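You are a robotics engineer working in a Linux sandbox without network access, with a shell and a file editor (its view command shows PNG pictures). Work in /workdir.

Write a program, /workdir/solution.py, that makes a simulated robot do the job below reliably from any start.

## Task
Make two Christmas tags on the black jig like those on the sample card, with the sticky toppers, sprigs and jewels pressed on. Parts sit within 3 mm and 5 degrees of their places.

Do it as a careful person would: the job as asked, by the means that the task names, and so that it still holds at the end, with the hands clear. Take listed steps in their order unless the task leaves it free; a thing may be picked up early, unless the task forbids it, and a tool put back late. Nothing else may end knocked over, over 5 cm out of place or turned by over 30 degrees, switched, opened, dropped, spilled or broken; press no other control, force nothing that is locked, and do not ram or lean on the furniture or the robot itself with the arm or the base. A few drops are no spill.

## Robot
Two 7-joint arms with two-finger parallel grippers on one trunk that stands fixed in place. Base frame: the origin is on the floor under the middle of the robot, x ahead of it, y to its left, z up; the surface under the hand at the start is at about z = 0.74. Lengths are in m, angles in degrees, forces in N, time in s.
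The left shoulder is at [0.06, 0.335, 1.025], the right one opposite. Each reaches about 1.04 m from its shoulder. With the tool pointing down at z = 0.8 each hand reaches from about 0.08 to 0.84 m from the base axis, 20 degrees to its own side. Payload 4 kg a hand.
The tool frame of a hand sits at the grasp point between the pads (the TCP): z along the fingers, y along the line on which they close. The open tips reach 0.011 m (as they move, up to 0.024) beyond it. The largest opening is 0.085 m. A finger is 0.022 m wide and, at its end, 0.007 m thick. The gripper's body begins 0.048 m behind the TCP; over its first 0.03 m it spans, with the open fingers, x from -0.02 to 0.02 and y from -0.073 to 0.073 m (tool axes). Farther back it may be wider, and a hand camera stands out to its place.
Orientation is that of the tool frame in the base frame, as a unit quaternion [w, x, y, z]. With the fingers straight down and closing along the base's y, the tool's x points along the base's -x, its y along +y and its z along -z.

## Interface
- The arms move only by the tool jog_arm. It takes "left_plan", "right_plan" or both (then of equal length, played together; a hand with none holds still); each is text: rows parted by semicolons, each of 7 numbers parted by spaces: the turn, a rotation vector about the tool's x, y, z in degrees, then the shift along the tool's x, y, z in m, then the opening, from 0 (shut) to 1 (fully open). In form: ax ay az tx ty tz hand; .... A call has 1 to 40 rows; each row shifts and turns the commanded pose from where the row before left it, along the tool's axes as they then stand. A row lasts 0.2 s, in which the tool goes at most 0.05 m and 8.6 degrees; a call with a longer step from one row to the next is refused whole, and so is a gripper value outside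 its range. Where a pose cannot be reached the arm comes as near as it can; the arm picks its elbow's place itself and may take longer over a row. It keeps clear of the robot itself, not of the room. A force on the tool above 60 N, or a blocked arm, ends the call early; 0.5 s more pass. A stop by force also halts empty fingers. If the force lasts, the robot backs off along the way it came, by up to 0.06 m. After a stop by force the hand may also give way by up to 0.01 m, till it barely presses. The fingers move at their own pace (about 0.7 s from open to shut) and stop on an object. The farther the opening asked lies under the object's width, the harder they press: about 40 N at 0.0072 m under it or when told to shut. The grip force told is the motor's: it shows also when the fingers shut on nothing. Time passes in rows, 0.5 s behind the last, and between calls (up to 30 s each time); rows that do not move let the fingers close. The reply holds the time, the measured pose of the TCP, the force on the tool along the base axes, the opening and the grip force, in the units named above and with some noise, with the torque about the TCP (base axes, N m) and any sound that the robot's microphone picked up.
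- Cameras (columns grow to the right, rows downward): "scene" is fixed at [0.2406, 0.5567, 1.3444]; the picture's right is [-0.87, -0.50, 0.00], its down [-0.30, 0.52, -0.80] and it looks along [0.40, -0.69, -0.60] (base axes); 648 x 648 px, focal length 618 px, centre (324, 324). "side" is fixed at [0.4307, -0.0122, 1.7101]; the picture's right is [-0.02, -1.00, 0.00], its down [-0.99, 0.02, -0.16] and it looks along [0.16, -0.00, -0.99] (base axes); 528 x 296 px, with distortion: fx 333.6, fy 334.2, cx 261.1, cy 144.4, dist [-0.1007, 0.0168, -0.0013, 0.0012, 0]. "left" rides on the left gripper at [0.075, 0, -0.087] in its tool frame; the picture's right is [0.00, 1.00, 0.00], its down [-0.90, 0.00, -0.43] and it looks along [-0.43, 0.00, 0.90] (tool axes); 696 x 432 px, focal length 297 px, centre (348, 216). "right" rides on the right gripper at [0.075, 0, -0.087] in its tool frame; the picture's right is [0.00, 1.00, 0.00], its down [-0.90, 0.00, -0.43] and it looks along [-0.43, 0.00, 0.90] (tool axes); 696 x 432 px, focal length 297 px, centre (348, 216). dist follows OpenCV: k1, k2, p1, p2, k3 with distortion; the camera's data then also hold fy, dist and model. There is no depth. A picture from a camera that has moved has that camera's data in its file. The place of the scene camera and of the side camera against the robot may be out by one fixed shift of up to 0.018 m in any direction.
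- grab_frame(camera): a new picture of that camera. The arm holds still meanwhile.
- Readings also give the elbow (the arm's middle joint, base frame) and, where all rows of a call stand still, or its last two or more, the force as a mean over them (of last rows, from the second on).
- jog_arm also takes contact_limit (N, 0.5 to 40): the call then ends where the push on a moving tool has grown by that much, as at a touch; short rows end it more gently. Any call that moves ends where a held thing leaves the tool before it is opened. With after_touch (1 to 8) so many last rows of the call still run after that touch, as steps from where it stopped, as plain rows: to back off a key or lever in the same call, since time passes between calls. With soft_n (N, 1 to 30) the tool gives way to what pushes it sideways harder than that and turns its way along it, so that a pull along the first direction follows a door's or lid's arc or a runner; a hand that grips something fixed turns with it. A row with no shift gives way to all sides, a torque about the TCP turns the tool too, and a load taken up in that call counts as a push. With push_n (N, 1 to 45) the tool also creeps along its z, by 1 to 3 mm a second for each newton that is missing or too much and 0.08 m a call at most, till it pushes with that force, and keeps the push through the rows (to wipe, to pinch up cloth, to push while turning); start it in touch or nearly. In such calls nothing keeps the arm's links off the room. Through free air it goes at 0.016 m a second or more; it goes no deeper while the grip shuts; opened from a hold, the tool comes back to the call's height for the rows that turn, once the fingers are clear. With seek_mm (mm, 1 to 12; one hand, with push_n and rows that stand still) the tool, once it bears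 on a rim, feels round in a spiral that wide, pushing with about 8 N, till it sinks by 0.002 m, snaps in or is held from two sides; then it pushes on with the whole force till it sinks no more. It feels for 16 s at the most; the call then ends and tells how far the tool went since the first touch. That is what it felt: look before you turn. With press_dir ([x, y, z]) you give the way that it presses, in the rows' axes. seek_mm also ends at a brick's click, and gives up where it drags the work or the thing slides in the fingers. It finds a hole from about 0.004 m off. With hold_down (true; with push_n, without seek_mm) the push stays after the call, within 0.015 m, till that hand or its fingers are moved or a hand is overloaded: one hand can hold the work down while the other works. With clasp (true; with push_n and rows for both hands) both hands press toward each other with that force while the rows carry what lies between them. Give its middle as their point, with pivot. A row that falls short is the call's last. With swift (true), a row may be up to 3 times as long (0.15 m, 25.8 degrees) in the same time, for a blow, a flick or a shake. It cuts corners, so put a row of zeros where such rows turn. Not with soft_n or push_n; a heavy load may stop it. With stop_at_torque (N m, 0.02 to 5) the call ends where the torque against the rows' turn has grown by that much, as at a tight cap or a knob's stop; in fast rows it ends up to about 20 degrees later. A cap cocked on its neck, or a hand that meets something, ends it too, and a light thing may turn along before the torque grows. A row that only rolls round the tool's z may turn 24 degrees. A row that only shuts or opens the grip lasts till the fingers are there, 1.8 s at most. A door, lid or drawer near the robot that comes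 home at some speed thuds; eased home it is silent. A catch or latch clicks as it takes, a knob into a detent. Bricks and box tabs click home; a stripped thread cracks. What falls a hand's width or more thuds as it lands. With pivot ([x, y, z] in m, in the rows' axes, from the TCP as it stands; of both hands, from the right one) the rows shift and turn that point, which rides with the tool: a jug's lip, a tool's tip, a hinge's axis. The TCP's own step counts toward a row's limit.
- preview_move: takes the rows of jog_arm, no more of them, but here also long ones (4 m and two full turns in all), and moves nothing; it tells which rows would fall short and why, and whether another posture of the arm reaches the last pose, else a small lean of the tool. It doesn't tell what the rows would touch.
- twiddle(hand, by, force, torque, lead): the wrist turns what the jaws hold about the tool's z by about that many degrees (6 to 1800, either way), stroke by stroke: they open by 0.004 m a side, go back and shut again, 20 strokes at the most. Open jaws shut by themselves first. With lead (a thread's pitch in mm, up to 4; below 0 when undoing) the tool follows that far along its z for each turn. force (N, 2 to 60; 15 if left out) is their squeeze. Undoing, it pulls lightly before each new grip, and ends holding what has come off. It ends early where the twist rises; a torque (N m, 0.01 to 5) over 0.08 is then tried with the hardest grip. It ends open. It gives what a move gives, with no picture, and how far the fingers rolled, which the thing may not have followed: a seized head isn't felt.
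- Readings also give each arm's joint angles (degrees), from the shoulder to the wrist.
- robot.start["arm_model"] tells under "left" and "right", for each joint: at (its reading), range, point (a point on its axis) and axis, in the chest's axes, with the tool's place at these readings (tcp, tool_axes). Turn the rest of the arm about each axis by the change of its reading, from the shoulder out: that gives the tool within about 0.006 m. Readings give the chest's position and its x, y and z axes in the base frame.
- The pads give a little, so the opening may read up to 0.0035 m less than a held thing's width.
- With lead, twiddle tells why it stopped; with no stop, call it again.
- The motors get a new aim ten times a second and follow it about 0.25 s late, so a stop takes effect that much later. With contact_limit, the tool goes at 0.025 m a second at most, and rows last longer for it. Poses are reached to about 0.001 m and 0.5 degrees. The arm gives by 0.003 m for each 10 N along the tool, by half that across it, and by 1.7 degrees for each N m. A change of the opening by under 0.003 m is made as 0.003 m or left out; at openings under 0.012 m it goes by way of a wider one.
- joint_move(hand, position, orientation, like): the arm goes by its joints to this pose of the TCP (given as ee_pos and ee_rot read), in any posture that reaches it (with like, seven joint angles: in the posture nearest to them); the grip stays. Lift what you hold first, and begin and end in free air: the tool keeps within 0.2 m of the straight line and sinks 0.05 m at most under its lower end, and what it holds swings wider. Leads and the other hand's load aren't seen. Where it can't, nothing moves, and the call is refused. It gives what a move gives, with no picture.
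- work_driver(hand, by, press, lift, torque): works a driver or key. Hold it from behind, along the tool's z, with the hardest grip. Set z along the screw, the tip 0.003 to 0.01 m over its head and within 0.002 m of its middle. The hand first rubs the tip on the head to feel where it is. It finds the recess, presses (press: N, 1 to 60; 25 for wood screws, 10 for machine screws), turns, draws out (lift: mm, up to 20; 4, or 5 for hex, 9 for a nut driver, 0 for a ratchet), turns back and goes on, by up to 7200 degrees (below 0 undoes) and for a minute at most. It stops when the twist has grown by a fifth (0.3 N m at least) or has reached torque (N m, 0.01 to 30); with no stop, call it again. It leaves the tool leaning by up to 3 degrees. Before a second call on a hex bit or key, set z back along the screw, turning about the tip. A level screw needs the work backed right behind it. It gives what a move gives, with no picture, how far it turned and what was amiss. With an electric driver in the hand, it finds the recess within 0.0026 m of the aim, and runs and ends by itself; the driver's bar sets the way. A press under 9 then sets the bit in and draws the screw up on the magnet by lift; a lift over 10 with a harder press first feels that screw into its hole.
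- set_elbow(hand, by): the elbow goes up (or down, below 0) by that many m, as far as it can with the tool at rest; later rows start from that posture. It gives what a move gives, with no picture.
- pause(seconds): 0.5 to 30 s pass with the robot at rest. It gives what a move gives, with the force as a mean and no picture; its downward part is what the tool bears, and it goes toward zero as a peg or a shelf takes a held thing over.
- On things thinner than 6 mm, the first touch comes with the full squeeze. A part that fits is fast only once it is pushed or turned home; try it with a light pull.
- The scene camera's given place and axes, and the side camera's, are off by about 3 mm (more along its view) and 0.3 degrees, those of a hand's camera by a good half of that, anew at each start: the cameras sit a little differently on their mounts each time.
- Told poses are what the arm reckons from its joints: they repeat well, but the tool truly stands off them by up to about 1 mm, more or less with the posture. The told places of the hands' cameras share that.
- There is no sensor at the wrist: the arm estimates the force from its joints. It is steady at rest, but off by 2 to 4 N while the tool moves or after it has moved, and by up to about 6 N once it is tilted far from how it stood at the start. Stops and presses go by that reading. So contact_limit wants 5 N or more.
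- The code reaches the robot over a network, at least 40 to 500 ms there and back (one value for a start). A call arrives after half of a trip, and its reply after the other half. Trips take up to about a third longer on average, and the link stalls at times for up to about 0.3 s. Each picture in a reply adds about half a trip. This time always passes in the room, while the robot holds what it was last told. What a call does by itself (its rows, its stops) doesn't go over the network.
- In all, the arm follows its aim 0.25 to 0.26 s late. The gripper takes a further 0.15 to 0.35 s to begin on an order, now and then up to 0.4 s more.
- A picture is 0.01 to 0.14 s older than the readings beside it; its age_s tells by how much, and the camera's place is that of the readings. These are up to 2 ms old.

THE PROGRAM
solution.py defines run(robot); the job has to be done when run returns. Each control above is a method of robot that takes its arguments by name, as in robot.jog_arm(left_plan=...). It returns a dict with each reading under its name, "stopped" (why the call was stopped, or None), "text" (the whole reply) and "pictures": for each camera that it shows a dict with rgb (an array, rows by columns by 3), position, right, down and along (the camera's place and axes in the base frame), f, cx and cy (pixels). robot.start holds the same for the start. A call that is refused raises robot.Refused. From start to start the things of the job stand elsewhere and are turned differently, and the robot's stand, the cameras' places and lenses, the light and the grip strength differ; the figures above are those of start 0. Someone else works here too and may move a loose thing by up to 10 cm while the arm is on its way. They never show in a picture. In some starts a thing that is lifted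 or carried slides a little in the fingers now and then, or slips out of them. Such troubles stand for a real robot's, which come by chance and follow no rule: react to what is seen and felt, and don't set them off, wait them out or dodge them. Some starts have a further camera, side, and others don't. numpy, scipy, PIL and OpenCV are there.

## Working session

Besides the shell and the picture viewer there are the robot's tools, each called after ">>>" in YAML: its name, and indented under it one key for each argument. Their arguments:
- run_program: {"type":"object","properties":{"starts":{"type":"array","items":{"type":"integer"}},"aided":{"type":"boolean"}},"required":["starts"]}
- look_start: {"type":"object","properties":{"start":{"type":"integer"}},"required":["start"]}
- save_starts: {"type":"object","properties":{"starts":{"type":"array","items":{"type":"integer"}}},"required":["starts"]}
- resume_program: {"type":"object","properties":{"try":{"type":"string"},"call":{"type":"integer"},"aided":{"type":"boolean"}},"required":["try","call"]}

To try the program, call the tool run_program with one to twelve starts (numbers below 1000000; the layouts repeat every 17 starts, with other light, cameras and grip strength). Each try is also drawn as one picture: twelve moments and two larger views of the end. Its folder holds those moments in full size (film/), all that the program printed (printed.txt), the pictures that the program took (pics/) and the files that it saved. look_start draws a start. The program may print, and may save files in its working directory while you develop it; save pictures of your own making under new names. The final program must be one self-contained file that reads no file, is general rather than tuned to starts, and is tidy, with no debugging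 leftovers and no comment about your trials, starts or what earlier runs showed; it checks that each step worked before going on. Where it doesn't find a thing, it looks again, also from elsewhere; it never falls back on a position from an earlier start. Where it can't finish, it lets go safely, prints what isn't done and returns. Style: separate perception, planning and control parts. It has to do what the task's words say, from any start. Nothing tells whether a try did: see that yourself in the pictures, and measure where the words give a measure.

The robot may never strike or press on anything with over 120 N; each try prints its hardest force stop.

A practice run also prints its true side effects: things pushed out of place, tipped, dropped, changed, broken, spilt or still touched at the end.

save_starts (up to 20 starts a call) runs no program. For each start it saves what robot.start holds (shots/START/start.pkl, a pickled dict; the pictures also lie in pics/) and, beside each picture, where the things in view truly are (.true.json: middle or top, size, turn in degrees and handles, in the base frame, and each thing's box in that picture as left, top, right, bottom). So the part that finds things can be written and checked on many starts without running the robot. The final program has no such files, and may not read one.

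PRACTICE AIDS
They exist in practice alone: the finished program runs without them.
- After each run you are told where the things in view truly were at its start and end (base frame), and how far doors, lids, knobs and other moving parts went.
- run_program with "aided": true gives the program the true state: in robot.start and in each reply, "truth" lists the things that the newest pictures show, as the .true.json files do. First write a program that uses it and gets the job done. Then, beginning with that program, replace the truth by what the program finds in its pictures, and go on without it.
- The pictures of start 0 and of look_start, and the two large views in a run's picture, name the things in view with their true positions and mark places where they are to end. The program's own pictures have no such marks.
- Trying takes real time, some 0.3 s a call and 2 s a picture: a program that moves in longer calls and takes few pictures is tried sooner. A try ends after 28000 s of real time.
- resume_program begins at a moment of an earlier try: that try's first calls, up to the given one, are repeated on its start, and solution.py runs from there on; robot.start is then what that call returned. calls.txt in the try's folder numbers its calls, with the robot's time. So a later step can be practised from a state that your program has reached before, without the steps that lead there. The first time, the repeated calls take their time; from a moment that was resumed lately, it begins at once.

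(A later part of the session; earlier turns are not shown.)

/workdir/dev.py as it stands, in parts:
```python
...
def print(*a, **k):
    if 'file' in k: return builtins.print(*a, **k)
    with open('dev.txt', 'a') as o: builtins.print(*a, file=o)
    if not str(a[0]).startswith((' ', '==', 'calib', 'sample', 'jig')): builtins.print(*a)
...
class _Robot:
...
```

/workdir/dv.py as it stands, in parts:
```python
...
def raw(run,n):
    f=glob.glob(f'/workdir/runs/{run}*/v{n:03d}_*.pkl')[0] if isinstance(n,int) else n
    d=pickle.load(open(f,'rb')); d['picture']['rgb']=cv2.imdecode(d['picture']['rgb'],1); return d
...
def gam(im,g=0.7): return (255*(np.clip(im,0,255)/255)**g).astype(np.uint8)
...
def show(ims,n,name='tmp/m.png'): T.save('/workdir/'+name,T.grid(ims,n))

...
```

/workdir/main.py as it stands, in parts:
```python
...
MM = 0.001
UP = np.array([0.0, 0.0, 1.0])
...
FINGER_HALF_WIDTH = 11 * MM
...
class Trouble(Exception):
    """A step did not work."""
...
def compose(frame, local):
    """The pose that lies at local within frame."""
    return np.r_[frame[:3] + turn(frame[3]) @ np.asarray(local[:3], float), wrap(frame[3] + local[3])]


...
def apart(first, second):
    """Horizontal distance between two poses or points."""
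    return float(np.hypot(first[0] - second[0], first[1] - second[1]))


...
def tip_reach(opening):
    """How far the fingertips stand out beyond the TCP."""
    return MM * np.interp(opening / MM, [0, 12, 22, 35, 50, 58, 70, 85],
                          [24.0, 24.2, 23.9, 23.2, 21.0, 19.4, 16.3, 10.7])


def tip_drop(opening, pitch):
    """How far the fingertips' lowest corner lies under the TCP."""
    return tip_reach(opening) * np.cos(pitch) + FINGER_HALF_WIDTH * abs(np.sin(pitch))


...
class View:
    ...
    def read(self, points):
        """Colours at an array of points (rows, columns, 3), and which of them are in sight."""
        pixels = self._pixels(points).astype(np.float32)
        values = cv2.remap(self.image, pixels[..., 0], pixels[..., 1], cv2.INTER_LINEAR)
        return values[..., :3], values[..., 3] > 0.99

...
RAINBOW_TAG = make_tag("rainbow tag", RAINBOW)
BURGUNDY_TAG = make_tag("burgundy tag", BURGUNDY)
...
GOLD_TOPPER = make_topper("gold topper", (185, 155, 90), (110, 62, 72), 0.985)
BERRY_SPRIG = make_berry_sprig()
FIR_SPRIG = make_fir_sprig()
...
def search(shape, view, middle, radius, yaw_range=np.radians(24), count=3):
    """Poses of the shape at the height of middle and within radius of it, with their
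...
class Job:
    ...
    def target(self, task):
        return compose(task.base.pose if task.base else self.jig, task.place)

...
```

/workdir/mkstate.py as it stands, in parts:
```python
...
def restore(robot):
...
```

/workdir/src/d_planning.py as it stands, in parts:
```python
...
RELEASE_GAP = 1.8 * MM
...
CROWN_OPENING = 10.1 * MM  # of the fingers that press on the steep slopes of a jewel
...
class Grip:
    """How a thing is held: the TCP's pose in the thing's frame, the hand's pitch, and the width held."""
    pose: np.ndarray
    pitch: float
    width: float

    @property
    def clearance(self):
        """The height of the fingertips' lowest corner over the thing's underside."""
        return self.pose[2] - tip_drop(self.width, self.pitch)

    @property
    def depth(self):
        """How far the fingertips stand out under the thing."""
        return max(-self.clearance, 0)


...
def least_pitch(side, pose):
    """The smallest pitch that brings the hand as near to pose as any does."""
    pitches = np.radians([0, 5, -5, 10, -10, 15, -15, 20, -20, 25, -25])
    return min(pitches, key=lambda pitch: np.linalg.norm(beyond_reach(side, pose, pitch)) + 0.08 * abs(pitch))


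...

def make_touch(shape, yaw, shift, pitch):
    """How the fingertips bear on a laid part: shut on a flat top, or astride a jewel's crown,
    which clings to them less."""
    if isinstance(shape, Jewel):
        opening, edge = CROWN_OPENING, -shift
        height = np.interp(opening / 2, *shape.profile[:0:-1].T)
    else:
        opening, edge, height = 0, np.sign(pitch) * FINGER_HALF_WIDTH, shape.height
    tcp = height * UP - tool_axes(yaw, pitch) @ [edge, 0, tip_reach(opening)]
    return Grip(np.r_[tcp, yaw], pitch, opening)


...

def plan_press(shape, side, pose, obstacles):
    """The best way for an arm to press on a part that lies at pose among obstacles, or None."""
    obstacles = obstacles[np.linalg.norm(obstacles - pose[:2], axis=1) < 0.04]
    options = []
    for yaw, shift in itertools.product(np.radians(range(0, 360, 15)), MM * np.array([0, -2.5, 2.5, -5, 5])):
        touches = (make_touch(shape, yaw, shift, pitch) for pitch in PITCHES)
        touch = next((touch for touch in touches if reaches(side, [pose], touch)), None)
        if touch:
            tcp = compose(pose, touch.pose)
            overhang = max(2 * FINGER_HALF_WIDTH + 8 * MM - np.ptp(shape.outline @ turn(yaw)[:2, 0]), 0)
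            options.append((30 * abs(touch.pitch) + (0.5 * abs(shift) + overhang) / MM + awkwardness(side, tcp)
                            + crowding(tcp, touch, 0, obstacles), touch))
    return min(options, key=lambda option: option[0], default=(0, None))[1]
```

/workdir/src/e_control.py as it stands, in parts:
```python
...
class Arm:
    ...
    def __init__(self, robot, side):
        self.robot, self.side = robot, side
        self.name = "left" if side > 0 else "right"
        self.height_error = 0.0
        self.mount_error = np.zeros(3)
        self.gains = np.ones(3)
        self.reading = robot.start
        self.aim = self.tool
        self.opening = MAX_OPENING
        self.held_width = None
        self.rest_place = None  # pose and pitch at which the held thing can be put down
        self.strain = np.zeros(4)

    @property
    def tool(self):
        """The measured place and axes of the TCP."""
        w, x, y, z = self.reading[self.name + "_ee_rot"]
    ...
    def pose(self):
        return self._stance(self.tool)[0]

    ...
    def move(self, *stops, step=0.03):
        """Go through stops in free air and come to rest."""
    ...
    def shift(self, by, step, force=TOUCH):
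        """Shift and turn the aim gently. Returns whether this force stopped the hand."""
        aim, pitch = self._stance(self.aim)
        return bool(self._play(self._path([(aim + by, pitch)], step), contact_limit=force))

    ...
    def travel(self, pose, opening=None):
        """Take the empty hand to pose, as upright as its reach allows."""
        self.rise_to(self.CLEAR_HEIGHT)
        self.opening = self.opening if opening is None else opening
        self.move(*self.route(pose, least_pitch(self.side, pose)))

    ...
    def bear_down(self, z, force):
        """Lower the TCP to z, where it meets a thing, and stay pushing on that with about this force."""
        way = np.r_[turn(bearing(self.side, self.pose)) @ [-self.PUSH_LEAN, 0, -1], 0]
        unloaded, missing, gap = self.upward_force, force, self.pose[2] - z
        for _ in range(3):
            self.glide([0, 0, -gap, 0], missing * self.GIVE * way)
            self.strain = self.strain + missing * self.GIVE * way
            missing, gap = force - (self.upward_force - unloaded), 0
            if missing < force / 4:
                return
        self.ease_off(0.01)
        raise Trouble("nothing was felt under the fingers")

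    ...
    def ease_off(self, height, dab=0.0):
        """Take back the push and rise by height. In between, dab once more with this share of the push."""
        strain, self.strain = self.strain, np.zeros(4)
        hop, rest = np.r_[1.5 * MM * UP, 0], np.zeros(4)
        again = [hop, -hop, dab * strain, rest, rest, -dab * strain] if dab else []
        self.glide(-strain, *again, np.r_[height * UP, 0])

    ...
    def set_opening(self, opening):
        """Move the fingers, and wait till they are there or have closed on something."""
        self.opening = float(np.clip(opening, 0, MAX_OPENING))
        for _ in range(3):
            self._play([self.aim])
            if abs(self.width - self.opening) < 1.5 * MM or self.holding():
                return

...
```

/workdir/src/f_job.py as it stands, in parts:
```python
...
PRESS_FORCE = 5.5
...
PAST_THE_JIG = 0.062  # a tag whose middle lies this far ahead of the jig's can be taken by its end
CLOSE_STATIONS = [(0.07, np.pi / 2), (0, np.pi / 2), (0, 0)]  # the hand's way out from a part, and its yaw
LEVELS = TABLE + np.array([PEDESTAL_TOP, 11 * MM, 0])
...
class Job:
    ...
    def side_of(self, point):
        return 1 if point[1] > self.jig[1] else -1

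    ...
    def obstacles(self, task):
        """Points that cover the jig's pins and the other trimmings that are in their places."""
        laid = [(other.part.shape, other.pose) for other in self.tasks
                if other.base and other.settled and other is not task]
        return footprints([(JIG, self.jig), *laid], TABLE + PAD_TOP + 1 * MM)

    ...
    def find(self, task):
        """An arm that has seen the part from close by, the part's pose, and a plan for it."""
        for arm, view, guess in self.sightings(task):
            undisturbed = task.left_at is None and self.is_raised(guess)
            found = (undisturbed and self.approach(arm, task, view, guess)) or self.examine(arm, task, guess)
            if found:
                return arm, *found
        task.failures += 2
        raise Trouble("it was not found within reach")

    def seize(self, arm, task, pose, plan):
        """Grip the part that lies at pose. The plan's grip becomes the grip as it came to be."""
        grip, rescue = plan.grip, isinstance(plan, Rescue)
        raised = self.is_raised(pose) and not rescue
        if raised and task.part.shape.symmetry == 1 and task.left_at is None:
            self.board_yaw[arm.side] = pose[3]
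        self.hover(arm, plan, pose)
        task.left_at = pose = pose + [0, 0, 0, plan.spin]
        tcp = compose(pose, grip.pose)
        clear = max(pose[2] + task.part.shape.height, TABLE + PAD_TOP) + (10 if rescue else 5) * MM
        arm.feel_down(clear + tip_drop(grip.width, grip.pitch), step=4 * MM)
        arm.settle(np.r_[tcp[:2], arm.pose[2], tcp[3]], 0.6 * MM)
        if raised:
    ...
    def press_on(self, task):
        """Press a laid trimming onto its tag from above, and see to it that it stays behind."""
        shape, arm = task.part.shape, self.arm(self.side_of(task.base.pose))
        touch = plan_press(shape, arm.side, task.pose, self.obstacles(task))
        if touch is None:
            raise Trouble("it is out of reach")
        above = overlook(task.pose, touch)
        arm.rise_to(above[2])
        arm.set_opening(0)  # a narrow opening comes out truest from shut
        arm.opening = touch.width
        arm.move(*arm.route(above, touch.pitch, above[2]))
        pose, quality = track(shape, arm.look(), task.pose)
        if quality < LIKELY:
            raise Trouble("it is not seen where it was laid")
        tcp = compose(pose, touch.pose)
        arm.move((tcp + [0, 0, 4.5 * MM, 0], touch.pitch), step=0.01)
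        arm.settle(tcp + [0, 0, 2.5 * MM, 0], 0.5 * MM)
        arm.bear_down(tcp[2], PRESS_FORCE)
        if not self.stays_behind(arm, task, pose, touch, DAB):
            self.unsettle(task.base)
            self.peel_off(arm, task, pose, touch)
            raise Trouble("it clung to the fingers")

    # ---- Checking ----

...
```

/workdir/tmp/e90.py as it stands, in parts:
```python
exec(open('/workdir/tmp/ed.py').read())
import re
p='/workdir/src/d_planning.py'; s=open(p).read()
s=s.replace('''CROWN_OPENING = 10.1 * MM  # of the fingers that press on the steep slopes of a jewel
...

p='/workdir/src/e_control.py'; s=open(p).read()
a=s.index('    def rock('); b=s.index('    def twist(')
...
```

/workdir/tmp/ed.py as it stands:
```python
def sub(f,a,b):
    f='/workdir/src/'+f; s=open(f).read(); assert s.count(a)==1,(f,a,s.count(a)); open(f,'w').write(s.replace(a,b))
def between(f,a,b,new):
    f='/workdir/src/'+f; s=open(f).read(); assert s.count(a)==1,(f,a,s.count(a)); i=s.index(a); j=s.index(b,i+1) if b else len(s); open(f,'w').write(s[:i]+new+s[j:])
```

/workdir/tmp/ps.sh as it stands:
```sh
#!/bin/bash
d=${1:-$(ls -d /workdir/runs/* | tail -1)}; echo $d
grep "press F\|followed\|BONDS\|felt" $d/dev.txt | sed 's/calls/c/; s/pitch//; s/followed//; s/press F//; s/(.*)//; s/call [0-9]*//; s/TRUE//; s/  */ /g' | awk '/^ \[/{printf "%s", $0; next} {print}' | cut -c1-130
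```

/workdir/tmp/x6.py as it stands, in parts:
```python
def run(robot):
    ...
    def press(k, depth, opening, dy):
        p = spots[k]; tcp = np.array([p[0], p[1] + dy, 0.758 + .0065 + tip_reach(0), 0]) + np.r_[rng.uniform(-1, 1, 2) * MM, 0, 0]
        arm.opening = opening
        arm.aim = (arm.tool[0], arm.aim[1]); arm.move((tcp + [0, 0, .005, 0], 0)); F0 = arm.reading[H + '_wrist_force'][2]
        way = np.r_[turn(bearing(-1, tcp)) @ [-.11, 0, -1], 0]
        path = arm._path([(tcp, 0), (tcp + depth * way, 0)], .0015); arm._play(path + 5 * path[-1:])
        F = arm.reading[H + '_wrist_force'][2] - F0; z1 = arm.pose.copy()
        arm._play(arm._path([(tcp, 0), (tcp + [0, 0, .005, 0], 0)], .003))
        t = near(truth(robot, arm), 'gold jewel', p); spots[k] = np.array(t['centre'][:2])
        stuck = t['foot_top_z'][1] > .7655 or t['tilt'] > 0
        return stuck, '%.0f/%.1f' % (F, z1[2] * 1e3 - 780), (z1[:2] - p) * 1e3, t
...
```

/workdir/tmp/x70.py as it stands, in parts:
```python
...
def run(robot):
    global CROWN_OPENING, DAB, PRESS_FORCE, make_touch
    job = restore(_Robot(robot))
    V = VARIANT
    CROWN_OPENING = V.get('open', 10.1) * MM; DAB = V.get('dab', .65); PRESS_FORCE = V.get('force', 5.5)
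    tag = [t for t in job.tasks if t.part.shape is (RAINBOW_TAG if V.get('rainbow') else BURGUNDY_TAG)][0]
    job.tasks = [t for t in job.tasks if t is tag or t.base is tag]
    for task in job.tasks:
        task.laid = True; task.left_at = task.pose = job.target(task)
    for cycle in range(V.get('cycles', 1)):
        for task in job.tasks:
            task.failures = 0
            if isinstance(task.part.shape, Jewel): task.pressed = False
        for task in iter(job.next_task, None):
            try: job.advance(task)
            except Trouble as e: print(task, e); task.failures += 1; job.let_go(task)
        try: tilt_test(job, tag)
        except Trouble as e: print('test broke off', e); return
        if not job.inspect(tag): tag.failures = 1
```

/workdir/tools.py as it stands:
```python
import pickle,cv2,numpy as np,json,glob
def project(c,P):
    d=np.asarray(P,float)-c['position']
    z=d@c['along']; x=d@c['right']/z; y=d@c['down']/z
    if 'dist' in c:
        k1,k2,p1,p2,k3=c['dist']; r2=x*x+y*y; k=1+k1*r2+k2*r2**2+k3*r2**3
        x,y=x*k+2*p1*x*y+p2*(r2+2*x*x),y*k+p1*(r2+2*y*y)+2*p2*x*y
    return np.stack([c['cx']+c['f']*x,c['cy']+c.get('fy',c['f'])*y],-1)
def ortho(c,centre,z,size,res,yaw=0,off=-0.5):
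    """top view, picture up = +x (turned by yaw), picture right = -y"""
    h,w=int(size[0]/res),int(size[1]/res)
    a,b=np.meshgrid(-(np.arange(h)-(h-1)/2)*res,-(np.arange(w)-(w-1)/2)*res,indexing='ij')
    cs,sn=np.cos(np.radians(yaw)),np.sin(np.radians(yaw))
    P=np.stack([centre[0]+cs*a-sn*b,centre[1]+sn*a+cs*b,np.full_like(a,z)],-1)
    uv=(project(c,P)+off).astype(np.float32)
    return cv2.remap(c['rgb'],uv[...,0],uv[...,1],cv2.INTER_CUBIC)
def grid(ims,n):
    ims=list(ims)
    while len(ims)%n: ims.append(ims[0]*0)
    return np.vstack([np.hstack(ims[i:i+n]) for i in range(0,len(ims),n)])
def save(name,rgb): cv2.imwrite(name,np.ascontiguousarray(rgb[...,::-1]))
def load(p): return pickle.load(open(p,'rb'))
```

```bash
cd /workdir && cat > tmp/sstat.py <<'EOF'
import glob,re
for f in sorted(glob.glob('/workdir/runs/*/dev.txt')):
    r=f.split('/')[-2]; L=open(f).read().split('\n')
    for i,l in enumerate(L):
        if 'it slipped from' in l and not l.startswith('BONDS'):
            name=l.split(' on ')[0].split(':')[0]
            rest=L[i+1:]
            t=next((re.search(r'TRUE.*',x)[0] for x in rest[:30] if ('locate' in x or 'approach' in x) and 'TRUE' in x),None) or next((re.search(r'TRUE.*',x)[0] for x in rest[:30] if name in x and 'TRUE' in x),None)
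            stop=re.search(r'\[.*?\]',L[i-1]); 
            out=[]
            for x in rest:
                if x.startswith('==') and not x.startswith('== '+name): break
                if x.startswith(name) and ':' in x: out.append(x.split(': ')[1][:14])
            print(r,name,stop and stop[0],t,out[:6])
EOF
./py tmp/sstat.py | tail -45 | cut -c1-200
```

```text
041_start13 berry sprig [0.6929, 0.0367, 0.8035] TRUE 725 76 z762 yaw -2 tilt 0 []
054_start17 gold jewel [0.5867, -0.1177, 0.8023] TRUE 614 -160 z754 yaw 213 tilt 180 []
071_start27 gold j [0.4501, 0.1021, 0.999] TRUE 446 46 z740 yaw 71 tilt 0 []Traceback (most recent call last):
  File "/workdir/tmp/sstat.py", line 13, in <module>
    if x.startswith(name) and ':' in x: out.append(x.split(': ')[1][:14])
                                                   ~~~~~~~~~~~~~^^^
IndexError: list index out of range
```

```bash
cd /workdir && sed -n 278,298p src/f_job.py; sed -n 1,115p src/a_head.py | grep -n "^[A-Z_]* =\|^def "; grep -n "^def \|^class " src/c_models.py; grep -n "def locate" -A28 src/c_models.py
```

```text
        return plan and (pose[:4], plan)

    def plan_fallen(self, arm, task, part, pose, board, things):
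        """A transfer for a part that lies well. Else a rescue: of a trimming to the bare spot, and
        of a tag to its block, as its edges are too thin for a good grip on flat ground."""
        if is_level(pose) and part is task.part and (task.base or self.is_raised(pose) or self.is_on_jig(pose)):
            plan = self.plan(arm, task, pose[:4], things)
            if plan:
                return plan
        if task.base:
            spot = compose(self.jig, [*BARE_SPOT, pose[3]])
        else:
            spot = compose(board, [*MM * np.array(TAG_BLOCKS[arm.side]), PEDESTAL_TOP + 8 * MM, 0])
        plans = plan_rescues(part, arm.side, pose, spot, terrain(things), task.snags)
        plan = self.first_in_reach(arm, plans, lambda plan: (pose, spot))
        if task.base is None and (plan is None or task.snags):
            return self.plan_drag(arm.side, part.shape, pose, board, things) or plan
        if plan and is_level(pose) and part is not task.part:
            plan.turn_over = plan.grip.pitch == 0 and np.hypot(*plan.grip.pose[:2]) < part.shape.radius / 2 + 2 * MM
        return plan

22:MM = 0.001
23:UP = np.array([0.0, 0.0, 1.0])
26:SHOULDER = np.array([0.06, 0.335, 1.025])
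27:WRIST_TO_TCP = 0.3095
28:WRIST_REACH = 0.721
29:ELBOW_OUT = [-45, 28, -62, 98, 25, 75, 125]
30:SQUEEZE = 4.5 * MM
31:MAX_OPENING = 85 * MM
32:FINGER_HALF_WIDTH = 11 * MM
33:FINGER_THICKNESS = 7.5 * MM
34:FINGER_TAPER = 0.4  # by how much a finger thickens on its way up from the tip
37:TABLE = 0.74
38:CARD_TOP = 2 * MM
39:PLATE_TOP = 8.2 * MM
40:BOARD_TOP = 14 * MM
41:PAD_TOP = 16 * MM
42:PEDESTAL_TOP = 22 * MM
45:PAD_OFFSET = 43 * MM
46:PIN_TOP = 22 * MM
47:PAD_PINS = MM * np.array([(45, 0, 2.3), (-47, 32.2, 2.5), (-47, -32.2, 2.5)])
49:PLACE_TOLERANCE = 3 * MM
50:TURN_TOLERANCE = np.radians(5)
61:def wrap(angle):
65:def turn(yaw):
70:def compose(frame, local):
75:def relative(frame, pose):
80:def inverse(pose):
84:def spread(poses, points):
91:def is_level(pose):
95:def apart(first, second):
100:def misfit(error):
105:def tip_reach(opening):
111:def tip_drop(opening, pitch):
11:class Shape:
65:class Printed(Shape):
92:class Edged(Shape):
132:class Cutout(Edged):
142:class Tinted(Cutout):
159:class Blank(Cutout):
182:class Jewel(Edged):
264:class HeldJewel(Jewel):
271:class JewelBack(Jewel):
280:class Mirror(Jewel):
296:class MirrorBack(JewelBack, Mirror):
300:class HeldMirror(Mirror):
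321:def circle_edges(middle, radius, z, count):
327:def polygon_edges(corners, z, wall):
338:def outline_edges(outline, z):
346:def rectangle(y, half_x, half_y):
350:def block(x, y, half_x, half_y, top):
371:def draw_tag(drawing, bands, x=0, y=0):
381:def make_tag(name, bands):
388:def make_topper(name, script, sheet, scale):
397:def make_berry_sprig():
409:def make_fir_sprig():
418:def make_jig():
433:def make_sample_card():
445:def make_board(pedestals):
475:def refine(shape, views, pose, start=0.8 * MM, free_height=False):
498:def scores(shape, view, poses, blur):
502:def turns(shape, swing, step):
508:def track(shape, view, guess, reach=6 * MM, swing=np.radians(12)):
517:def track_held(shape, view, gripped, hand_yaw, floor):
538:def search(shape, view, middle, radius, yaw_range=np.radians(24), count=3):
556:def along_sight(view, shape, pose, z):
562:def triangulate(shape, sightings):
572:def locate(shape, views, middle, allowed):
589:def agreed_poses(shape, views, middle, radius, count, allowed=lambda pose: True):
601:def surface(shape, pose, step=0.5 * MM):
608:def share_followed(points, before, after):
617:def came_along(shape, pose, tag, before, after):
625:def terrain(things):
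630:def footprints(things, over=TABLE):
636:def grounded(shape, pose, ground):
644:def read_trimmings(tag, shapes, views, guess):
663:def colour_gains(view, jig):
572:def locate(shape, views, middle, allowed):
573-    """The allowed pose near middle, at any height and tilt, that the views bear out best; or None."""
574-    def fit(poses):
575-        return sum(scores(shape, view, np.array(poses), 1 * MM) for view in views)
576-
577-    starts = [along_sight(view, shape, pose, z) for view in views
578-              for pose, _ in search(shape, view, middle, 0.025, np.pi) if allowed(pose)
579-              for z in TABLE + MM * np.arange(0, 30, 2)]
580-    found = []
581-    for tilt in TILTS[:len(TILTS) if shape.symmetry == 1 else 1] if starts else []:
582-        poses = [np.r_[pose, tilt] for pose in starts]
583-        start = poses[np.argmax(fit(poses))]
584-        found.append(refine(shape, views, start, 0.03 * shape.radius + 0.8 * MM, free_height=True))
585-    found = [pose for pose in found if allowed(pose)]
586-    return found[np.argmax(fit(found))] if found else None
587-
588-
589-def agreed_poses(shape, views, middle, radius, count, allowed=lambda pose: True):
590-    """The count allowed poses near middle that the views bear out best, or none."""
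591-    poses = []
592-    for view in views:
593-        for pose, _ in search(shape, view, middle, radius, count=count + shape.symmetry):
594-            if allowed(pose) and all(apart(pose, other) > shape.radius / 2 for other in poses):
595-                poses.append(refine(shape, views, pose))
596-    ratings = [sorted(shape.quality(view, pose) for view in views)[-2] for pose in poses]
597-    best = [poses[k] for k in np.argsort(ratings)[::-1][:count] if ratings[k] > LIKELY]
598-    return best if len(best) == count else []
599-
600-
```

```bash
cd /workdir && sed -i "s/if x.startswith(name) and ':' in x:/if x.startswith(name) and ': ' in x:/" tmp/sstat.py && ./py tmp/sstat.py | tail -45 | cut -c1-200; grep -l "Not done" runs/*/dev.txt | tr '\n' ' '
```

```text
041_start13 berry sprig [0.6929, 0.0367, 0.8035] TRUE 725 76 z762 yaw -2 tilt 0 []
054_start17 gold jewel [0.5867, -0.1177, 0.8023] TRUE 614 -160 z754 yaw 213 tilt 180 []
071_start27 gold j [0.4501, 0.1021, 0.999] TRUE 446 46 z740 yaw 71 tilt 0 []
071_start27 silver [0.4298, 0.0436, 1.0033] TRUE 443 35 z740 yaw 162 tilt 180 []
071_start30 gold j [0.4947, 0.0024, 1.0033] TRUE 590 -35 z740 yaw 34 tilt 180 []
071_start30 silver [0.6584, 0.0229, 0.8014] TRUE 673 82 z754 yaw -3 tilt 53 []
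078_start27 silver jewel [0.5867, 0.1396, 0.8017] TRUE 609 181 z740 yaw 183 tilt 0 ['the fingers di']
078_start30 fir sprig [0.7061, -0.0287, 0.7955] TRUE 694 -21 z758 yaw 8 tilt 0 ['it had to be s']
078_start30 gold jewel [0.6473, -0.1442, 0.8001] TRUE 657 -172 z740 yaw -75 tilt 180 ['it had to be s', 'it slipped fro', 'it had to be s']
078_start30 gold jewel [0.4715, 0.0568, 1.0039] TRUE 395 123 z740 yaw 22 tilt 180 ['it had to be s']
083_start37 gold topper [0.6348, -0.0217, 0.786] TRUE 625 -13 z758 yaw 1 tilt 0 []
083_start42 berry sprig [0.639, 0.0186, 0.7995] TRUE 678 55 z753 yaw -7 tilt 34 ['it had to be s', 'it slipped fro']
083_start42 berry sprig [0.5819, -0.025, 0.7926] TRUE 583 -17 z758 yaw -4 tilt 0 []
083_start42 fir sprig [0.6985, 0.0148, 0.8011] TRUE 710 13 z740 yaw -66 tilt 0 ['it had to be s', 'it had to be s']
083_start45 gold jewel [0.5559, -0.0536, 0.8015] TRUE 558 -63 z758 yaw 172 tilt 180 ['it had to be s', 'it slipped fro']
083_start45 gold jewel [0.5306, -0.1155, 0.8014] TRUE 550 -137 z740 yaw -7 tilt 0 []
088_start49 gold jewel [0.6217, 0.0074, 0.801] TRUE 625 6 z758 yaw 258 tilt 180 ['it had to be s', 'it had to be s']
088_start49 gold jewel [0.6559, 0.0472, 0.8012] TRUE 651 43 z758 yaw 196 tilt 180 ['it had to be s', 'it had to be s', 'it clung to th']
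088_start55 silver jewel [0.5783, -0.028, 0.8003] TRUE 586 -11 z754 yaw 24 tilt 0 ['the fingers me']
088_start56 berry sprig [0.5435, 0.1324, 0.8021] TRUE 577 173 z762 yaw 1 tilt 0 []
088_start56 gold jewel [0.496, -0.0384, 0.7884] TRUE 497 -37 z758 yaw -2 tilt 0 []
088_start59 fir sprig [0.654, -0.0293, 0.7944] TRUE 635 -36 z753 yaw 14 tilt 90 ['it was not fou', 'it was not fou', 'it was not fou']
runs/039_start5/dev.txt runs/041_start13/dev.txt runs/054_start17/dev.txt runs/065_start27/dev.txt runs/065_start28/dev.txt runs/065_start29/dev.txt runs/065_start30/dev.txt runs/074_start31/dev.txt runs/075_start31/dev.txt runs/076_start33/dev.txt runs/077_start33/dev.txt runs/078_start13/dev.txt runs/081_start13/dev.txt runs/088_start59/dev.txt 
```

```bash
cd /workdir && cat > tmp/v59.py <<'EOF'
from dv import *
ims=[gam(raw('088_start59',n)['picture']['rgb']) for n in (40,41,43,44)]
show(ims,2)
EOF
./py tmp/v59.py 2>&1 | tail -3 || true; ls -la tmp/m.png
```

```text
-rw-r--r-- 1 agent agent 1923961 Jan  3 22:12 tmp/m.png
```

View /workdir/tmp/m.png

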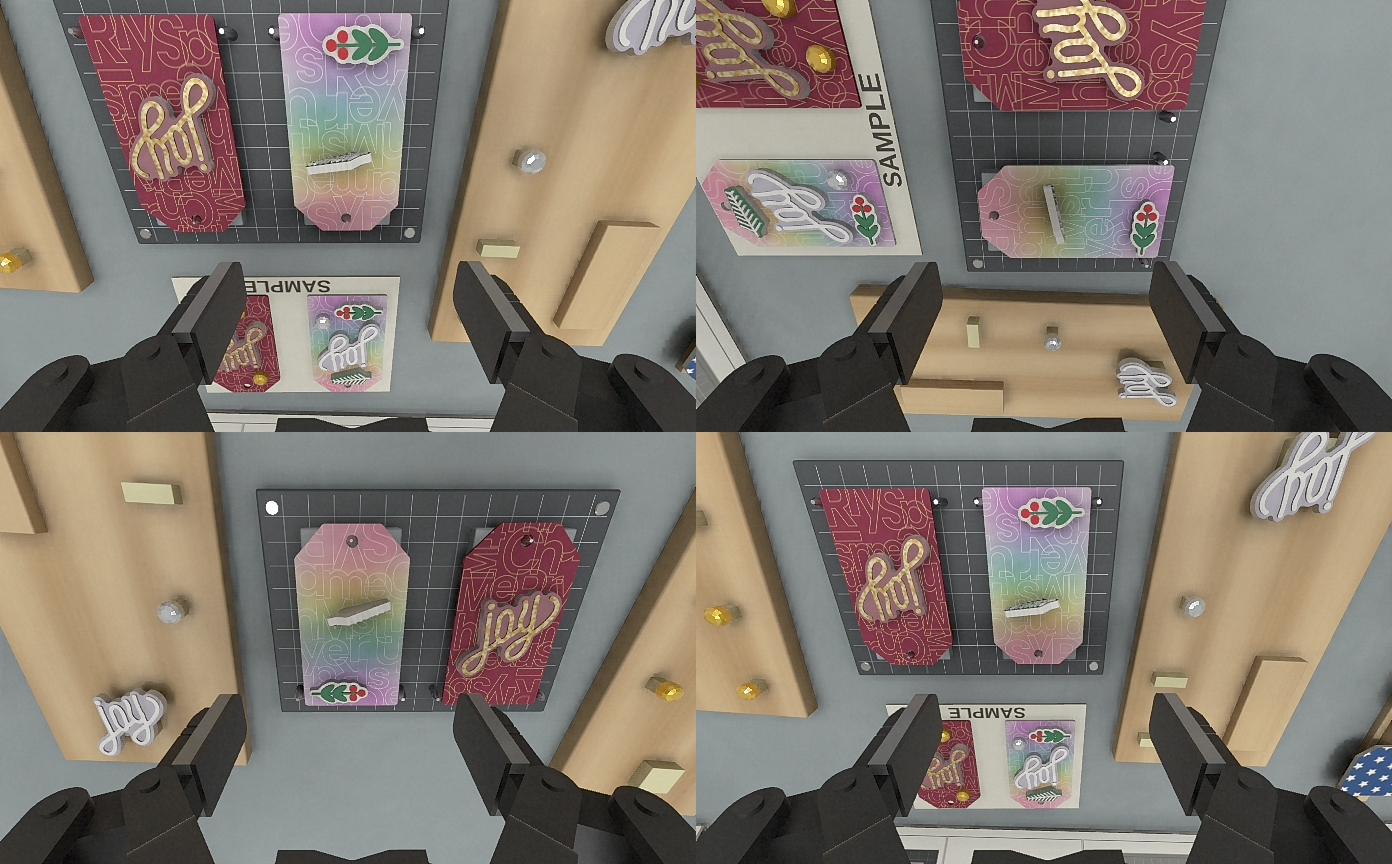

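```bash
cd /workdir && cat > tmp/e91.py <<'EOF'
exec(open('/workdir/tmp/ed.py').read())
between('d_planning.py','def make_touch','    tcp = height * UP','''def make_touch(shape, opening, yaw, shift, pitch):
    """How the fingertips bear on a laid part: opened, astride a jewel's crown, or shut on a flat top."""
    if opening:
        edge, height = -shift, np.interp(opening / 2, *shape.profile[:0:-1].T)
    else:
        edge, height = np.sign(pitch) * FINGER_HALF_WIDTH, shape.height
''')
sub('d_planning.py','def plan_press(shape, side, pose, obstacles):','def plan_press(shape, side, pose, obstacles, opening=0.0):')
sub('d_planning.py','make_touch(shape, yaw, shift, pitch) for','make_touch(shape, opening, yaw, shift, pitch) for')
sub('e_control.py','''        self.strain = np.zeros(4)

    @property
    def tool''','''        self.strain = np.zeros(4)
        self.stiff_fingers = True

    @property
    def tool''')
sub('e_control.py','''    @property
    def upward_force''','''    @property
    def splayed(self):
        """Whether the opened fingers are being pushed apart."""
        return 0 < self.opening < self.width - 0.95 * MM

    @property
    def upward_force''')
sub('e_control.py','if missing < force / 4:','if missing < force / 4 or self.splayed:')
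sub('f_job.py','''        """Press a laid trimming onto its tag from above, and see to it that it stays behind."""
''','''        """Press a laid trimming onto its tag from above, and see to it that it stays behind.
        A jewel clings less to fingers that sit astride it, if they are stiff enough for that."""
''')
sub('f_job.py','''        touch = plan_press(shape, arm.side, task.pose, self.obstacles(task))
''','''        opening = CROWN_OPENING if isinstance(shape, Jewel) and arm.stiff_fingers else 0.0
        touch = plan_press(shape, arm.side, task.pose, self.obstacles(task), opening)
''')
sub('f_job.py','''        arm.bear_down(tcp[2], PRESS_FORCE)
''','''        arm.bear_down(tcp[2], PRESS_FORCE)
        if arm.splayed:
            arm.stiff_fingers = False
            arm.set_opening(opening + 2 * RELEASE_GAP)
            arm.ease_off(0.01)
            raise Trouble("it pushed the fingers apart")
''')
sub('f_job.py','''        arm.opening = touch.width
''','''        arm.opening = opening
''')
sub('f_job.py','''        task.failures += 2
        raise Trouble("it was not found within reach")
''','''        task.failures += 2
        if task.base and task.left_at is not None:
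            self.brush(task.base)
        raise Trouble("it was not found within reach")

    def brush(self, tag):
        """Pass the fingers along a tag, just over its trimmings, to topple one that stands on its edge."""
        arm = self.arm(self.side_of(tag.pose))
        start, end = (compose(tag.pose, [x, 0, BRUSH_HEIGHT + tip_reach(BRUSH_OPENING), 0]) for x in (-0.065, 0.045))
        pitch = least_pitch(arm.side, end)
        start[2] = end[2] = tag.pose[2] + BRUSH_HEIGHT + tip_drop(BRUSH_OPENING, pitch)
        arm.travel(start + [0, 0, 0.02, 0], BRUSH_OPENING)
        arm.move((start, pitch), step=4 * MM)
        arm.shift(end - start, 4 * MM)
''')
sub('f_job.py','''CLOSE_STATIONS =''','''BRUSH_HEIGHT = 11 * MM  # of the fingertips over a tag's underside
BRUSH_OPENING = 20 * MM
CLOSE_STATIONS =''')
EOF
./py tmp/e91.py && ./build.sh && grep -n "def least_pitch" -A8 src/*.py && awk 'length>120' src/*.py; tmp/mk70.sh "cycles=3"; sed -i 's/            task.failures = 0$/            task.failures = 0; job.arms[-1].stiff_fingers = True/' tmp/x70.py; tmp/mk70.sh "cycles=5"
```

```text
src/d_planning.py:108:def least_pitch(side, pose):
src/d_planning.py-109-    """The smallest pitch that brings the hand as near to pose as any does."""
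src/d_planning.py-110-    pitches = np.radians([0, 5, -5, 10, -10, 15, -15, 20, -20, 25, -25])
src/d_planning.py-111-    return min(pitches, key=lambda pitch: np.linalg.norm(beyond_reach(side, pose, pitch)) + 0.08 * abs(pitch))
src/d_planning.py-112-
src/d_planning.py-113-
src/d_planning.py-114-def bearing(side, point):
src/d_planning.py-115-    """The direction in which an arm stretches to reach point."""
src/d_planning.py-116-    return np.arctan2(point[1] - side * SHOULDER[1], point[0] - SHOULDER[0])
```

>>> resume_program:
  try: "083_start36"
  call: 424
  aided: true

```text
start 36: the program ran to its end; ended at 1522 s after 606 calls; force stops 0; side effects: none; picture: runs/090_start36/film.png
truly, at the start (base frame, m): thick rainbow tag middle [0.664, 0.131, 0.763], turned -98.0 degrees; white joy topper middle [0.511, 0.12, 0.765], turned -98.0 degrees; fir sprig middle [0.688, 0.055, 0.765], turned -98.0 degrees; berry sprig middle [0.633, 0.062, 0.765], turned -98.0 degrees; silver jewel middle [0.579, 0.07, 0.765], turned -98.0 degrees; thick burgundy tag middle [0.717, -0.294, 0.763], turned -89.0 degrees; gold joy topper middle [0.567, -0.263, 0.765], turned -89.0 degrees; gold jewel middle [0.751, -0.221, 0.765], turned -89.0 degrees; gold jewel middle [0.696, -0.222, 0.765], turned -89.0 degrees; gold jewel middle [0.641, -0.222, 0.765], turned -89.0 degrees; burgundy trimmings board middle [0.652, -0.262, 0.751], turned -89.0 degrees; letter s block middle [0.545, -0.39, 0.752], turned -85.0 degrees; letter x block middle [0.625, -0.39, 0.752], turned -93.0 degrees; letter r block middle [0.545, -0.455, 0.752], turned -88.0 degrees; letter e block middle [0.705, -0.39, 0.752], turned -95.0 degrees; red wedge middle [0.625,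 -0.455, 0.75], turned -90.0 degrees
truly, at the end (base frame, m): thick rainbow tag middle [0.574, -0.031, 0.757], turned -90.0 degrees; white joy topper middle [0.57, -0.032, 0.76], turned -90.0 degrees; fir sprig middle [0.605, -0.029, 0.76], turned -82.0 degrees; berry sprig middle [0.534, -0.023, 0.761], turned -89.0 degrees; silver jewel middle [0.543, -0.05, 0.761], turned 15.0 degrees; thick burgundy tag middle [0.575, -0.118, 0.757], turned -90.0 degrees; gold joy topper middle [0.572, -0.118, 0.76], turned -90.0 degrees; gold jewel middle [0.607, -0.104, 0.761], turned -92.0 degrees; gold jewel middle [0.546, -0.135, 0.761], turned -90.0 degrees; gold jewel middle [0.534, -0.111, 0.761], turned -89.0 degrees; sample card middle [0.735, -0.075, 0.745], turned -90.0 degrees; burgundy trimmings board middle [0.652, -0.264, 0.751], turned -89.0 degrees; rainbow trimmings board middle [0.595, 0.108, 0.751], turned -99.0 degrees; letter x block middle [0.625, -0.39, 0.752], turned -93.0 degrees; letter s block middle [0.545, -0.39, 0.752], turned -85.0 degrees; red album page middle [0.559, 0.28, 0.757], turned -90.0 degrees
gold jewel on the burgundy tag it pushed the fingers apart
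gold jewel CLING followed v12 -0.25,0.75 TRUE 606 -103 z763 yaw 1 tilt 4
gold jewel CLING followed v14 -0.25,0.00 TRUE 608 -104 z760 yaw 3 tilt 28
gold jewel CLING followed v17 -0.25,0.00 TRUE 607 -103 z759 yaw -3 tilt 33
gold jewel on the burgundy tag it clung to the fingers
gold jewel on the burgundy tag it is not in its place
board (650.7 -265.0 740.0 0.6)
BONDS tilt 70 gold t ok, gold j ok, gold j ok, gold j ok
gold jewel on the burgundy tag it pushed the fingers apart
BONDS tilt 70 gold t ok, gold j ok, gold j ok, gold j ok
gold jewel on the burgundy tag it pushed the fingers apart
gold jewel CLING followed v93 -0.25,1.00 TRUE 534 -112 z762 yaw 1 tilt 3
gold jewel on the burgundy tag it clung to the fingers
BONDS tilt 70 gold t ok, gold j ok, gold j ok, gold j ok
gold jewel on the burgundy tag it pushed the fingers apart
BONDS tilt 70 gold t ok, gold j ok, gold j ok, gold j ok
gold jewel on the burgundy tag it pushed the fingers apart
BONDS tilt 70 gold t ok, gold j ok, gold j ok, gold j ok
```

```bash
cd /workdir; tmp/ps.sh; sed -n 1,16p $(ls -d runs/* | tail -1)/log.txt | cut -c1-130
cat > tmp/x71.py <<'EOF'
def run(robot):
    job = restore(_Robot(robot))
    for task in job.tasks:
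        if task.part.shape in (RAINBOW_TAG, BURGUNDY_TAG, GOLD_TOPPER, BERRY_SPRIG):
            task.laid = True; task.left_at = task.pose = job.target(task)
    fir = [t for t in job.tasks if t.part.shape is FIR_SPRIG][0]; fir.failures = 1; fir.left_at = np.array([.654, -.0293, .7944, 0])
    global SEARCH_SPOTS
    SEARCH_SPOTS = SEARCH_SPOTS[3:4]
    job.tasks = [t for t in job.tasks if t.laid or t is fir]
    for t in job.tasks: t.pressed = t.laid
    job.prepare = lambda: None
    job.run()
EOF
(cat main.py dev.py; ./py mkstate.py 088_start59; cat tmp/x71.py) > solution.py
```

```text
/workdir/runs/090_start36
 [ 0.2 -0.7 4.2] c 1 dz -1.5 -0 w 10.4  v3 -0.12,-0.25 545 -136 z758 yaw 1 tilt 0
 [0.5 0.1 4.4] c 2 dz -2.8 -0 w 11.5  [-0.1 1.2 4.6] c 1 dz -0.5 -0 w 0.0 gold jewel CLING v12 -0.25,0.75 606 -103 z763 yaw 1 tilt
 [0.1 1. 6.9] c 1 dz -0.5 -0 w 0.0 gold jewel CLING v14 -0.25,0.00 608 -104 z760 yaw 3 tilt 28
 [-1.3 -0.3 8.7] c 1 dz -0.7 -0 w 0.0 gold jewel CLING v17 -0.25,0.00 607 -103 z759 yaw -3 tilt 33
 [-1. -0.2 8.3] c 1 dz -0.7 -0 w 0.0  v20 -0.25,0.12 606 -104 z758 yaw -2 tilt 0
 [1.1 0.2 5.2] c 1 dz -0.5 -0 w 0.0  v24 -0.25,-0.12 545 -136 z758 yaw 1 tilt 0
 [0.3 0.8 5. ] c 1 dz -0.5 -0 w 0.0  v41 -0.25,0.12 545 -135 z758 yaw 1 tilt 0
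 [-0.2 0.2 5.9] c 1 dz -0.7 -0 w 0.0  v47 -0.25,-0.12 606 -103 z758 yaw -2 tilt 0
 [0.2 0.1 4.5] c 1 dz -0.5 -0 w 0.0  v52 -0.25,0.00 534 -111 z758 yaw 1 tilt 0
 [ 1.2 -0.1 5.1] c 1 dz -0.9 -0 w 0.0  v57 0.12,0.12 571 -117 z758 yaw 0 tilt 0
BONDS tilt 70 gold t ok, gold j ok, gold j ok, gold j ok
 [0.8 0. 5.6] c 2 dz -2.3 -0 w 11.2  [-1.2 -1.8 7.3] c 2 dz -1.0 -0 w 0.0  v65 -0.25,0.00 545 -135 z758 yaw 0 tilt 0
 [-0.4 -0.8 6.4] c 1 dz -0.5 -0 w 0.0  v70 -0.25,0.00 607 -103 z758 yaw -2 tilt 0
 [0.1 0. 6.3] c 2 dz -0.6 -0 w 0.0  v75 -0.25,0.00 534 -111 z758 yaw 1 tilt 0
BONDS tilt 70 gold t ok, gold j ok, gold j ok, gold j ok
 [0.6 0.5 6.8] c 2 dz -2.6 -0 w 11.2  [ 0.3 -0.2 4.5] c 1 dz -0.2 -0 w 0.0  v83 -0.25,0.00 545 -135 z758 yaw 0 tilt 0
 [-0.5 -0.5 5.8] c 1 dz -0.6 -0 w 0.0  v88 -0.25,-0.12 607 -103 z758 yaw -2 tilt 0
 [-0.6 1.1 5.7] c 1 dz -0.4 -0 w 0.0 gold jewel CLING v93 -0.25,1.00 534 -112 z762 yaw 1 tilt 3
 [-0.7 -0.7 11.1] c 1 dz -0.4 -0 w 0.0  v95 -0.25,0.00 534 -111 z758 yaw 1 tilt 0
 [ 0.1 -0.8 6.6] c 1 dz -0.4 -0 w 0.0  v100 -0.25,0.00 545 -135 z758 yaw 0 tilt 0
 [-1. 0.4 4.5] c 1 dz -0.1 -0 w 0.0  v105 -0.25,0.00 607 -104 z758 yaw -2 tilt 0
 [-1.2 -0.4 5.2] c 1 dz -0.2 -0 w 0.0  v111 -0.25,0.00 534 -112 z758 yaw 1 tilt 0
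 [-0.5 -0.1 5.3] c 1 dz -0.7 -0 w 0.0  v116 -0.12,-0.12 571 -118 z758 yaw 0 tilt 0
BONDS tilt 70 gold t ok, gold j ok, gold j ok, gold j ok
 [1.4 0.6 4.6] c 2 dz -1.9 -0 w 11.2  [ 0.4 -0.3 6.5] c 1 dz -0.4 -0 w 0.0  v126 -0.25,0.12 545 -135 z758 yaw 0 tilt 0
 [0.6 0.3 4.5] c 1 dz -0.3 -0 w 0.0  v131 -0.25,0.00 607 -104 z758 yaw -2 tilt 0
 [-0.2 0.2 4.9] c 1 dz -0.3 -0 w 0.0  v136 -0.25,0.00 534 -112 z758 yaw 1 tilt 0
BONDS tilt 70 gold t ok, gold j ok, gold j ok, gold j ok
 [1.7 0.3 3.4] c 1 dz -1.9 -0 w 11.2  [1.2 0.1 5.4] c 1 dz -0.4 -0 w 0.0  v146 -0.25,0.12 545 -135 z758 yaw 0 tilt 0
 [1. 0.9 5.3] c 2 dz -0.3 -0 w 0.0  v151 -0.25,0.12 607 -104 z758 yaw -2 tilt 0
 [-0.5 -0.2 5.2] c 1 dz -0.2 -0 w 0.0  v156 -0.25,0.00 534 -112 z758 yaw 1 tilt 0
BONDS tilt 70 gold t ok, gold j ok, gold j ok, gold j ok
1 684.8 right 1 - [0.0, 0.0, 0.0] [0.4204, -0.3811, 0.999] F [-1.9, 0.6, 0.5] w 0.0 13.7 
2 688.0 right 12 - [-55.4, 258.3, 177.3] [0.5444, -0.1366, 0.8216] F [-0.8, 0.0, 1.0] w 0.0101 0.2 
4 689.9 right 5 - [0.2, -0.1, 30.5] [0.5438, -0.1368, 0.7909] F [-0.3, 0.2, 0.5] w 0.0101 0.1 
5 690.7 right 1 G [-0.4, 0.5, 1.8] [0.5439, -0.1364, 0.7889] F [-1.2, -0.1, 0.3] w 0.0101 0.1 
6 692.5 right 6 - [1.1, -0.1, 6.2] [0.5436, -0.1365, 0.7851] F [-1.0, -0.8, 4.5] w 0.0104 1.0 
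8 697.0 right 18 - [-1.1, 0.1, -8.5] [0.5443, -0.1365, 0.7915] F [-0.6, -0.5, 0.3] w 0.0101 0.1 
10 698.9 right 5 - [0.4, -0.5, -30.0] [0.5438, -0.1365, 0.8214] F [-1.5, 0.1, -0.3] w 0.0101 0.0 
12 700.2 right 2 - [0.0, 0.0, -3.2] [0.544, -0.1371, 0.8245] F [-1.4, -0.2, -0.2] w 0.0101 0.0 
13 701.9 right 3 - [-47.8, -0.0, 0.0] [0.5908, -0.1276, 0.8244] F [-0.9, 0.0, -0.4] w 0.0848 0.0 
15 704.1 right 1 - [0.0, 0.0, 0.0] [0.5909, -0.1276, 0.8248] F [-0.9, 0.1, -0.3] w 0.0 18.5 
16 705.4 right 3 - [-14.0, 23.8, 3.2] [0.607, -0.1039, 0.8217] F [-1.1, -0.4, 0.4] w 0.0101 0.1 
18 707.2 right 5 - [0.9, 0.2, 30.5] [0.6062, -0.1046, 0.7906] F [0.4, 0.8, -0.1] w 0.0101 0.0 
19 708.0 right 1 G [0.8, 0.9, 1.5] [0.6056, -0.1035, 0.7895] F [-0.3, 0.5, 0.1] w 0.0101 0.1 
20 709.9 right 6 - [0.9, -0.7, 6.8] [0.6053, -0.1031, 0.7852] F [-0.6, 1.1, 2.7] w 0.0104 0.8 
21 711.8 right 4 - [0.5, -0.4, 2.1] [0.6048, -0.1033, 0.7838] F [0.2, 0.6, 4.5] w 0.0115 17.2 
22 713.6 right 1 - [0.0, 0.0, 0.0] [0.6047, -0.1033, 0.7838] F [-0.9, 0.7, 0.4] w 0.0137 0.0 
```

>>> resume_program:
  try: "088_start59"
  call: 172
  aided: true

```text
start 59: the program ran to its end; ended at 709 s after 179 calls; force stops 0; side effects: none; picture: runs/091_start59/film.png
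truly, at the start (base frame, m): thick rainbow tag middle [0.713, 0.131, 0.763], turned -93.0 degrees; white joy topper middle [0.562, 0.105, 0.765], turned -93.0 degrees; fir sprig middle [0.745, 0.058, 0.765], turned -93.0 degrees; berry sprig middle [0.69, 0.059, 0.765], turned -93.0 degrees; silver jewel middle [0.635, 0.062, 0.765], turned -93.0 degrees; thick burgundy tag middle [0.653, -0.301, 0.763], turned -95.0 degrees; gold joy topper middle [0.507, -0.254, 0.765], turned -95.0 degrees; gold jewel middle [0.695, -0.232, 0.765], turned -95.0 degrees; gold jewel middle [0.64, -0.227, 0.765], turned -95.0 degrees; gold jewel middle [0.586, -0.221, 0.765], turned -95.0 degrees; burgundy trimmings board middle [0.592, -0.262, 0.751], turned -95.0 degrees; rainbow trimmings board middle [0.647, 0.101, 0.751], turned -93.0 degrees; red album page middle [0.609, 0.28, 0.757], turned -90.0 degrees; letter s block middle [0.595, -0.39, 0.752], turned -85.0 degrees; gold album cover middle [0.695, 0.28, 0.757], turned -90.0 degrees; letter r block middle [0.595, -0.455, 0.752], turned -88.0 degrees
truly, at the end (base frame, m): thick rainbow tag middle [0.624, -0.031, 0.757], turned -90.0 degrees; white joy topper middle [0.562, 0.105, 0.765], turned -93.0 degrees; fir sprig middle [0.656, -0.028, 0.76], turned -82.0 degrees; berry sprig middle [0.583, -0.024, 0.76], turned -89.0 degrees; silver jewel middle [0.635, 0.062, 0.765], turned -93.0 degrees; thick burgundy tag middle [0.625, -0.118, 0.757], turned -90.0 degrees; gold joy topper middle [0.62, -0.118, 0.76], turned -89.0 degrees; gold jewel middle [0.695, -0.232, 0.765], turned -95.0 degrees; gold jewel middle [0.64, -0.227, 0.765], turned -95.0 degrees; gold jewel middle [0.586, -0.222, 0.765], turned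 -95.0 degrees; letter s block middle [0.595, -0.39, 0.752], turned -85.0 degrees; letter r block middle [0.595, -0.455, 0.752], turned -88.0 degrees; red album page middle [0.609, 0.28, 0.757], turned -90.0 degrees; burgundy trimmings board middle [0.592, -0.262, 0.751], turned -95.0 degrees; letter x block middle [0.675, -0.39, 0.752], turned -93.0 degrees; album back middle [0.655, 0.46, 0.751], turned -90.0 degrees
fir sprig on the rainbow tag: it was not found within reach
board (646.1 100.3 740.0 -2.8)
berry sprig CLING followed v34 0.62 TRUE 584 -25 z762 yaw 2 tilt 3
berry sprig on the rainbow tag: it clung to the fingers
fir sprig CLING followed v41 0.88 TRUE 656 -28 z761 yaw 9 tilt 3
fir sprig on the rainbow tag: it clung to the fingers
Both tags are made.
```

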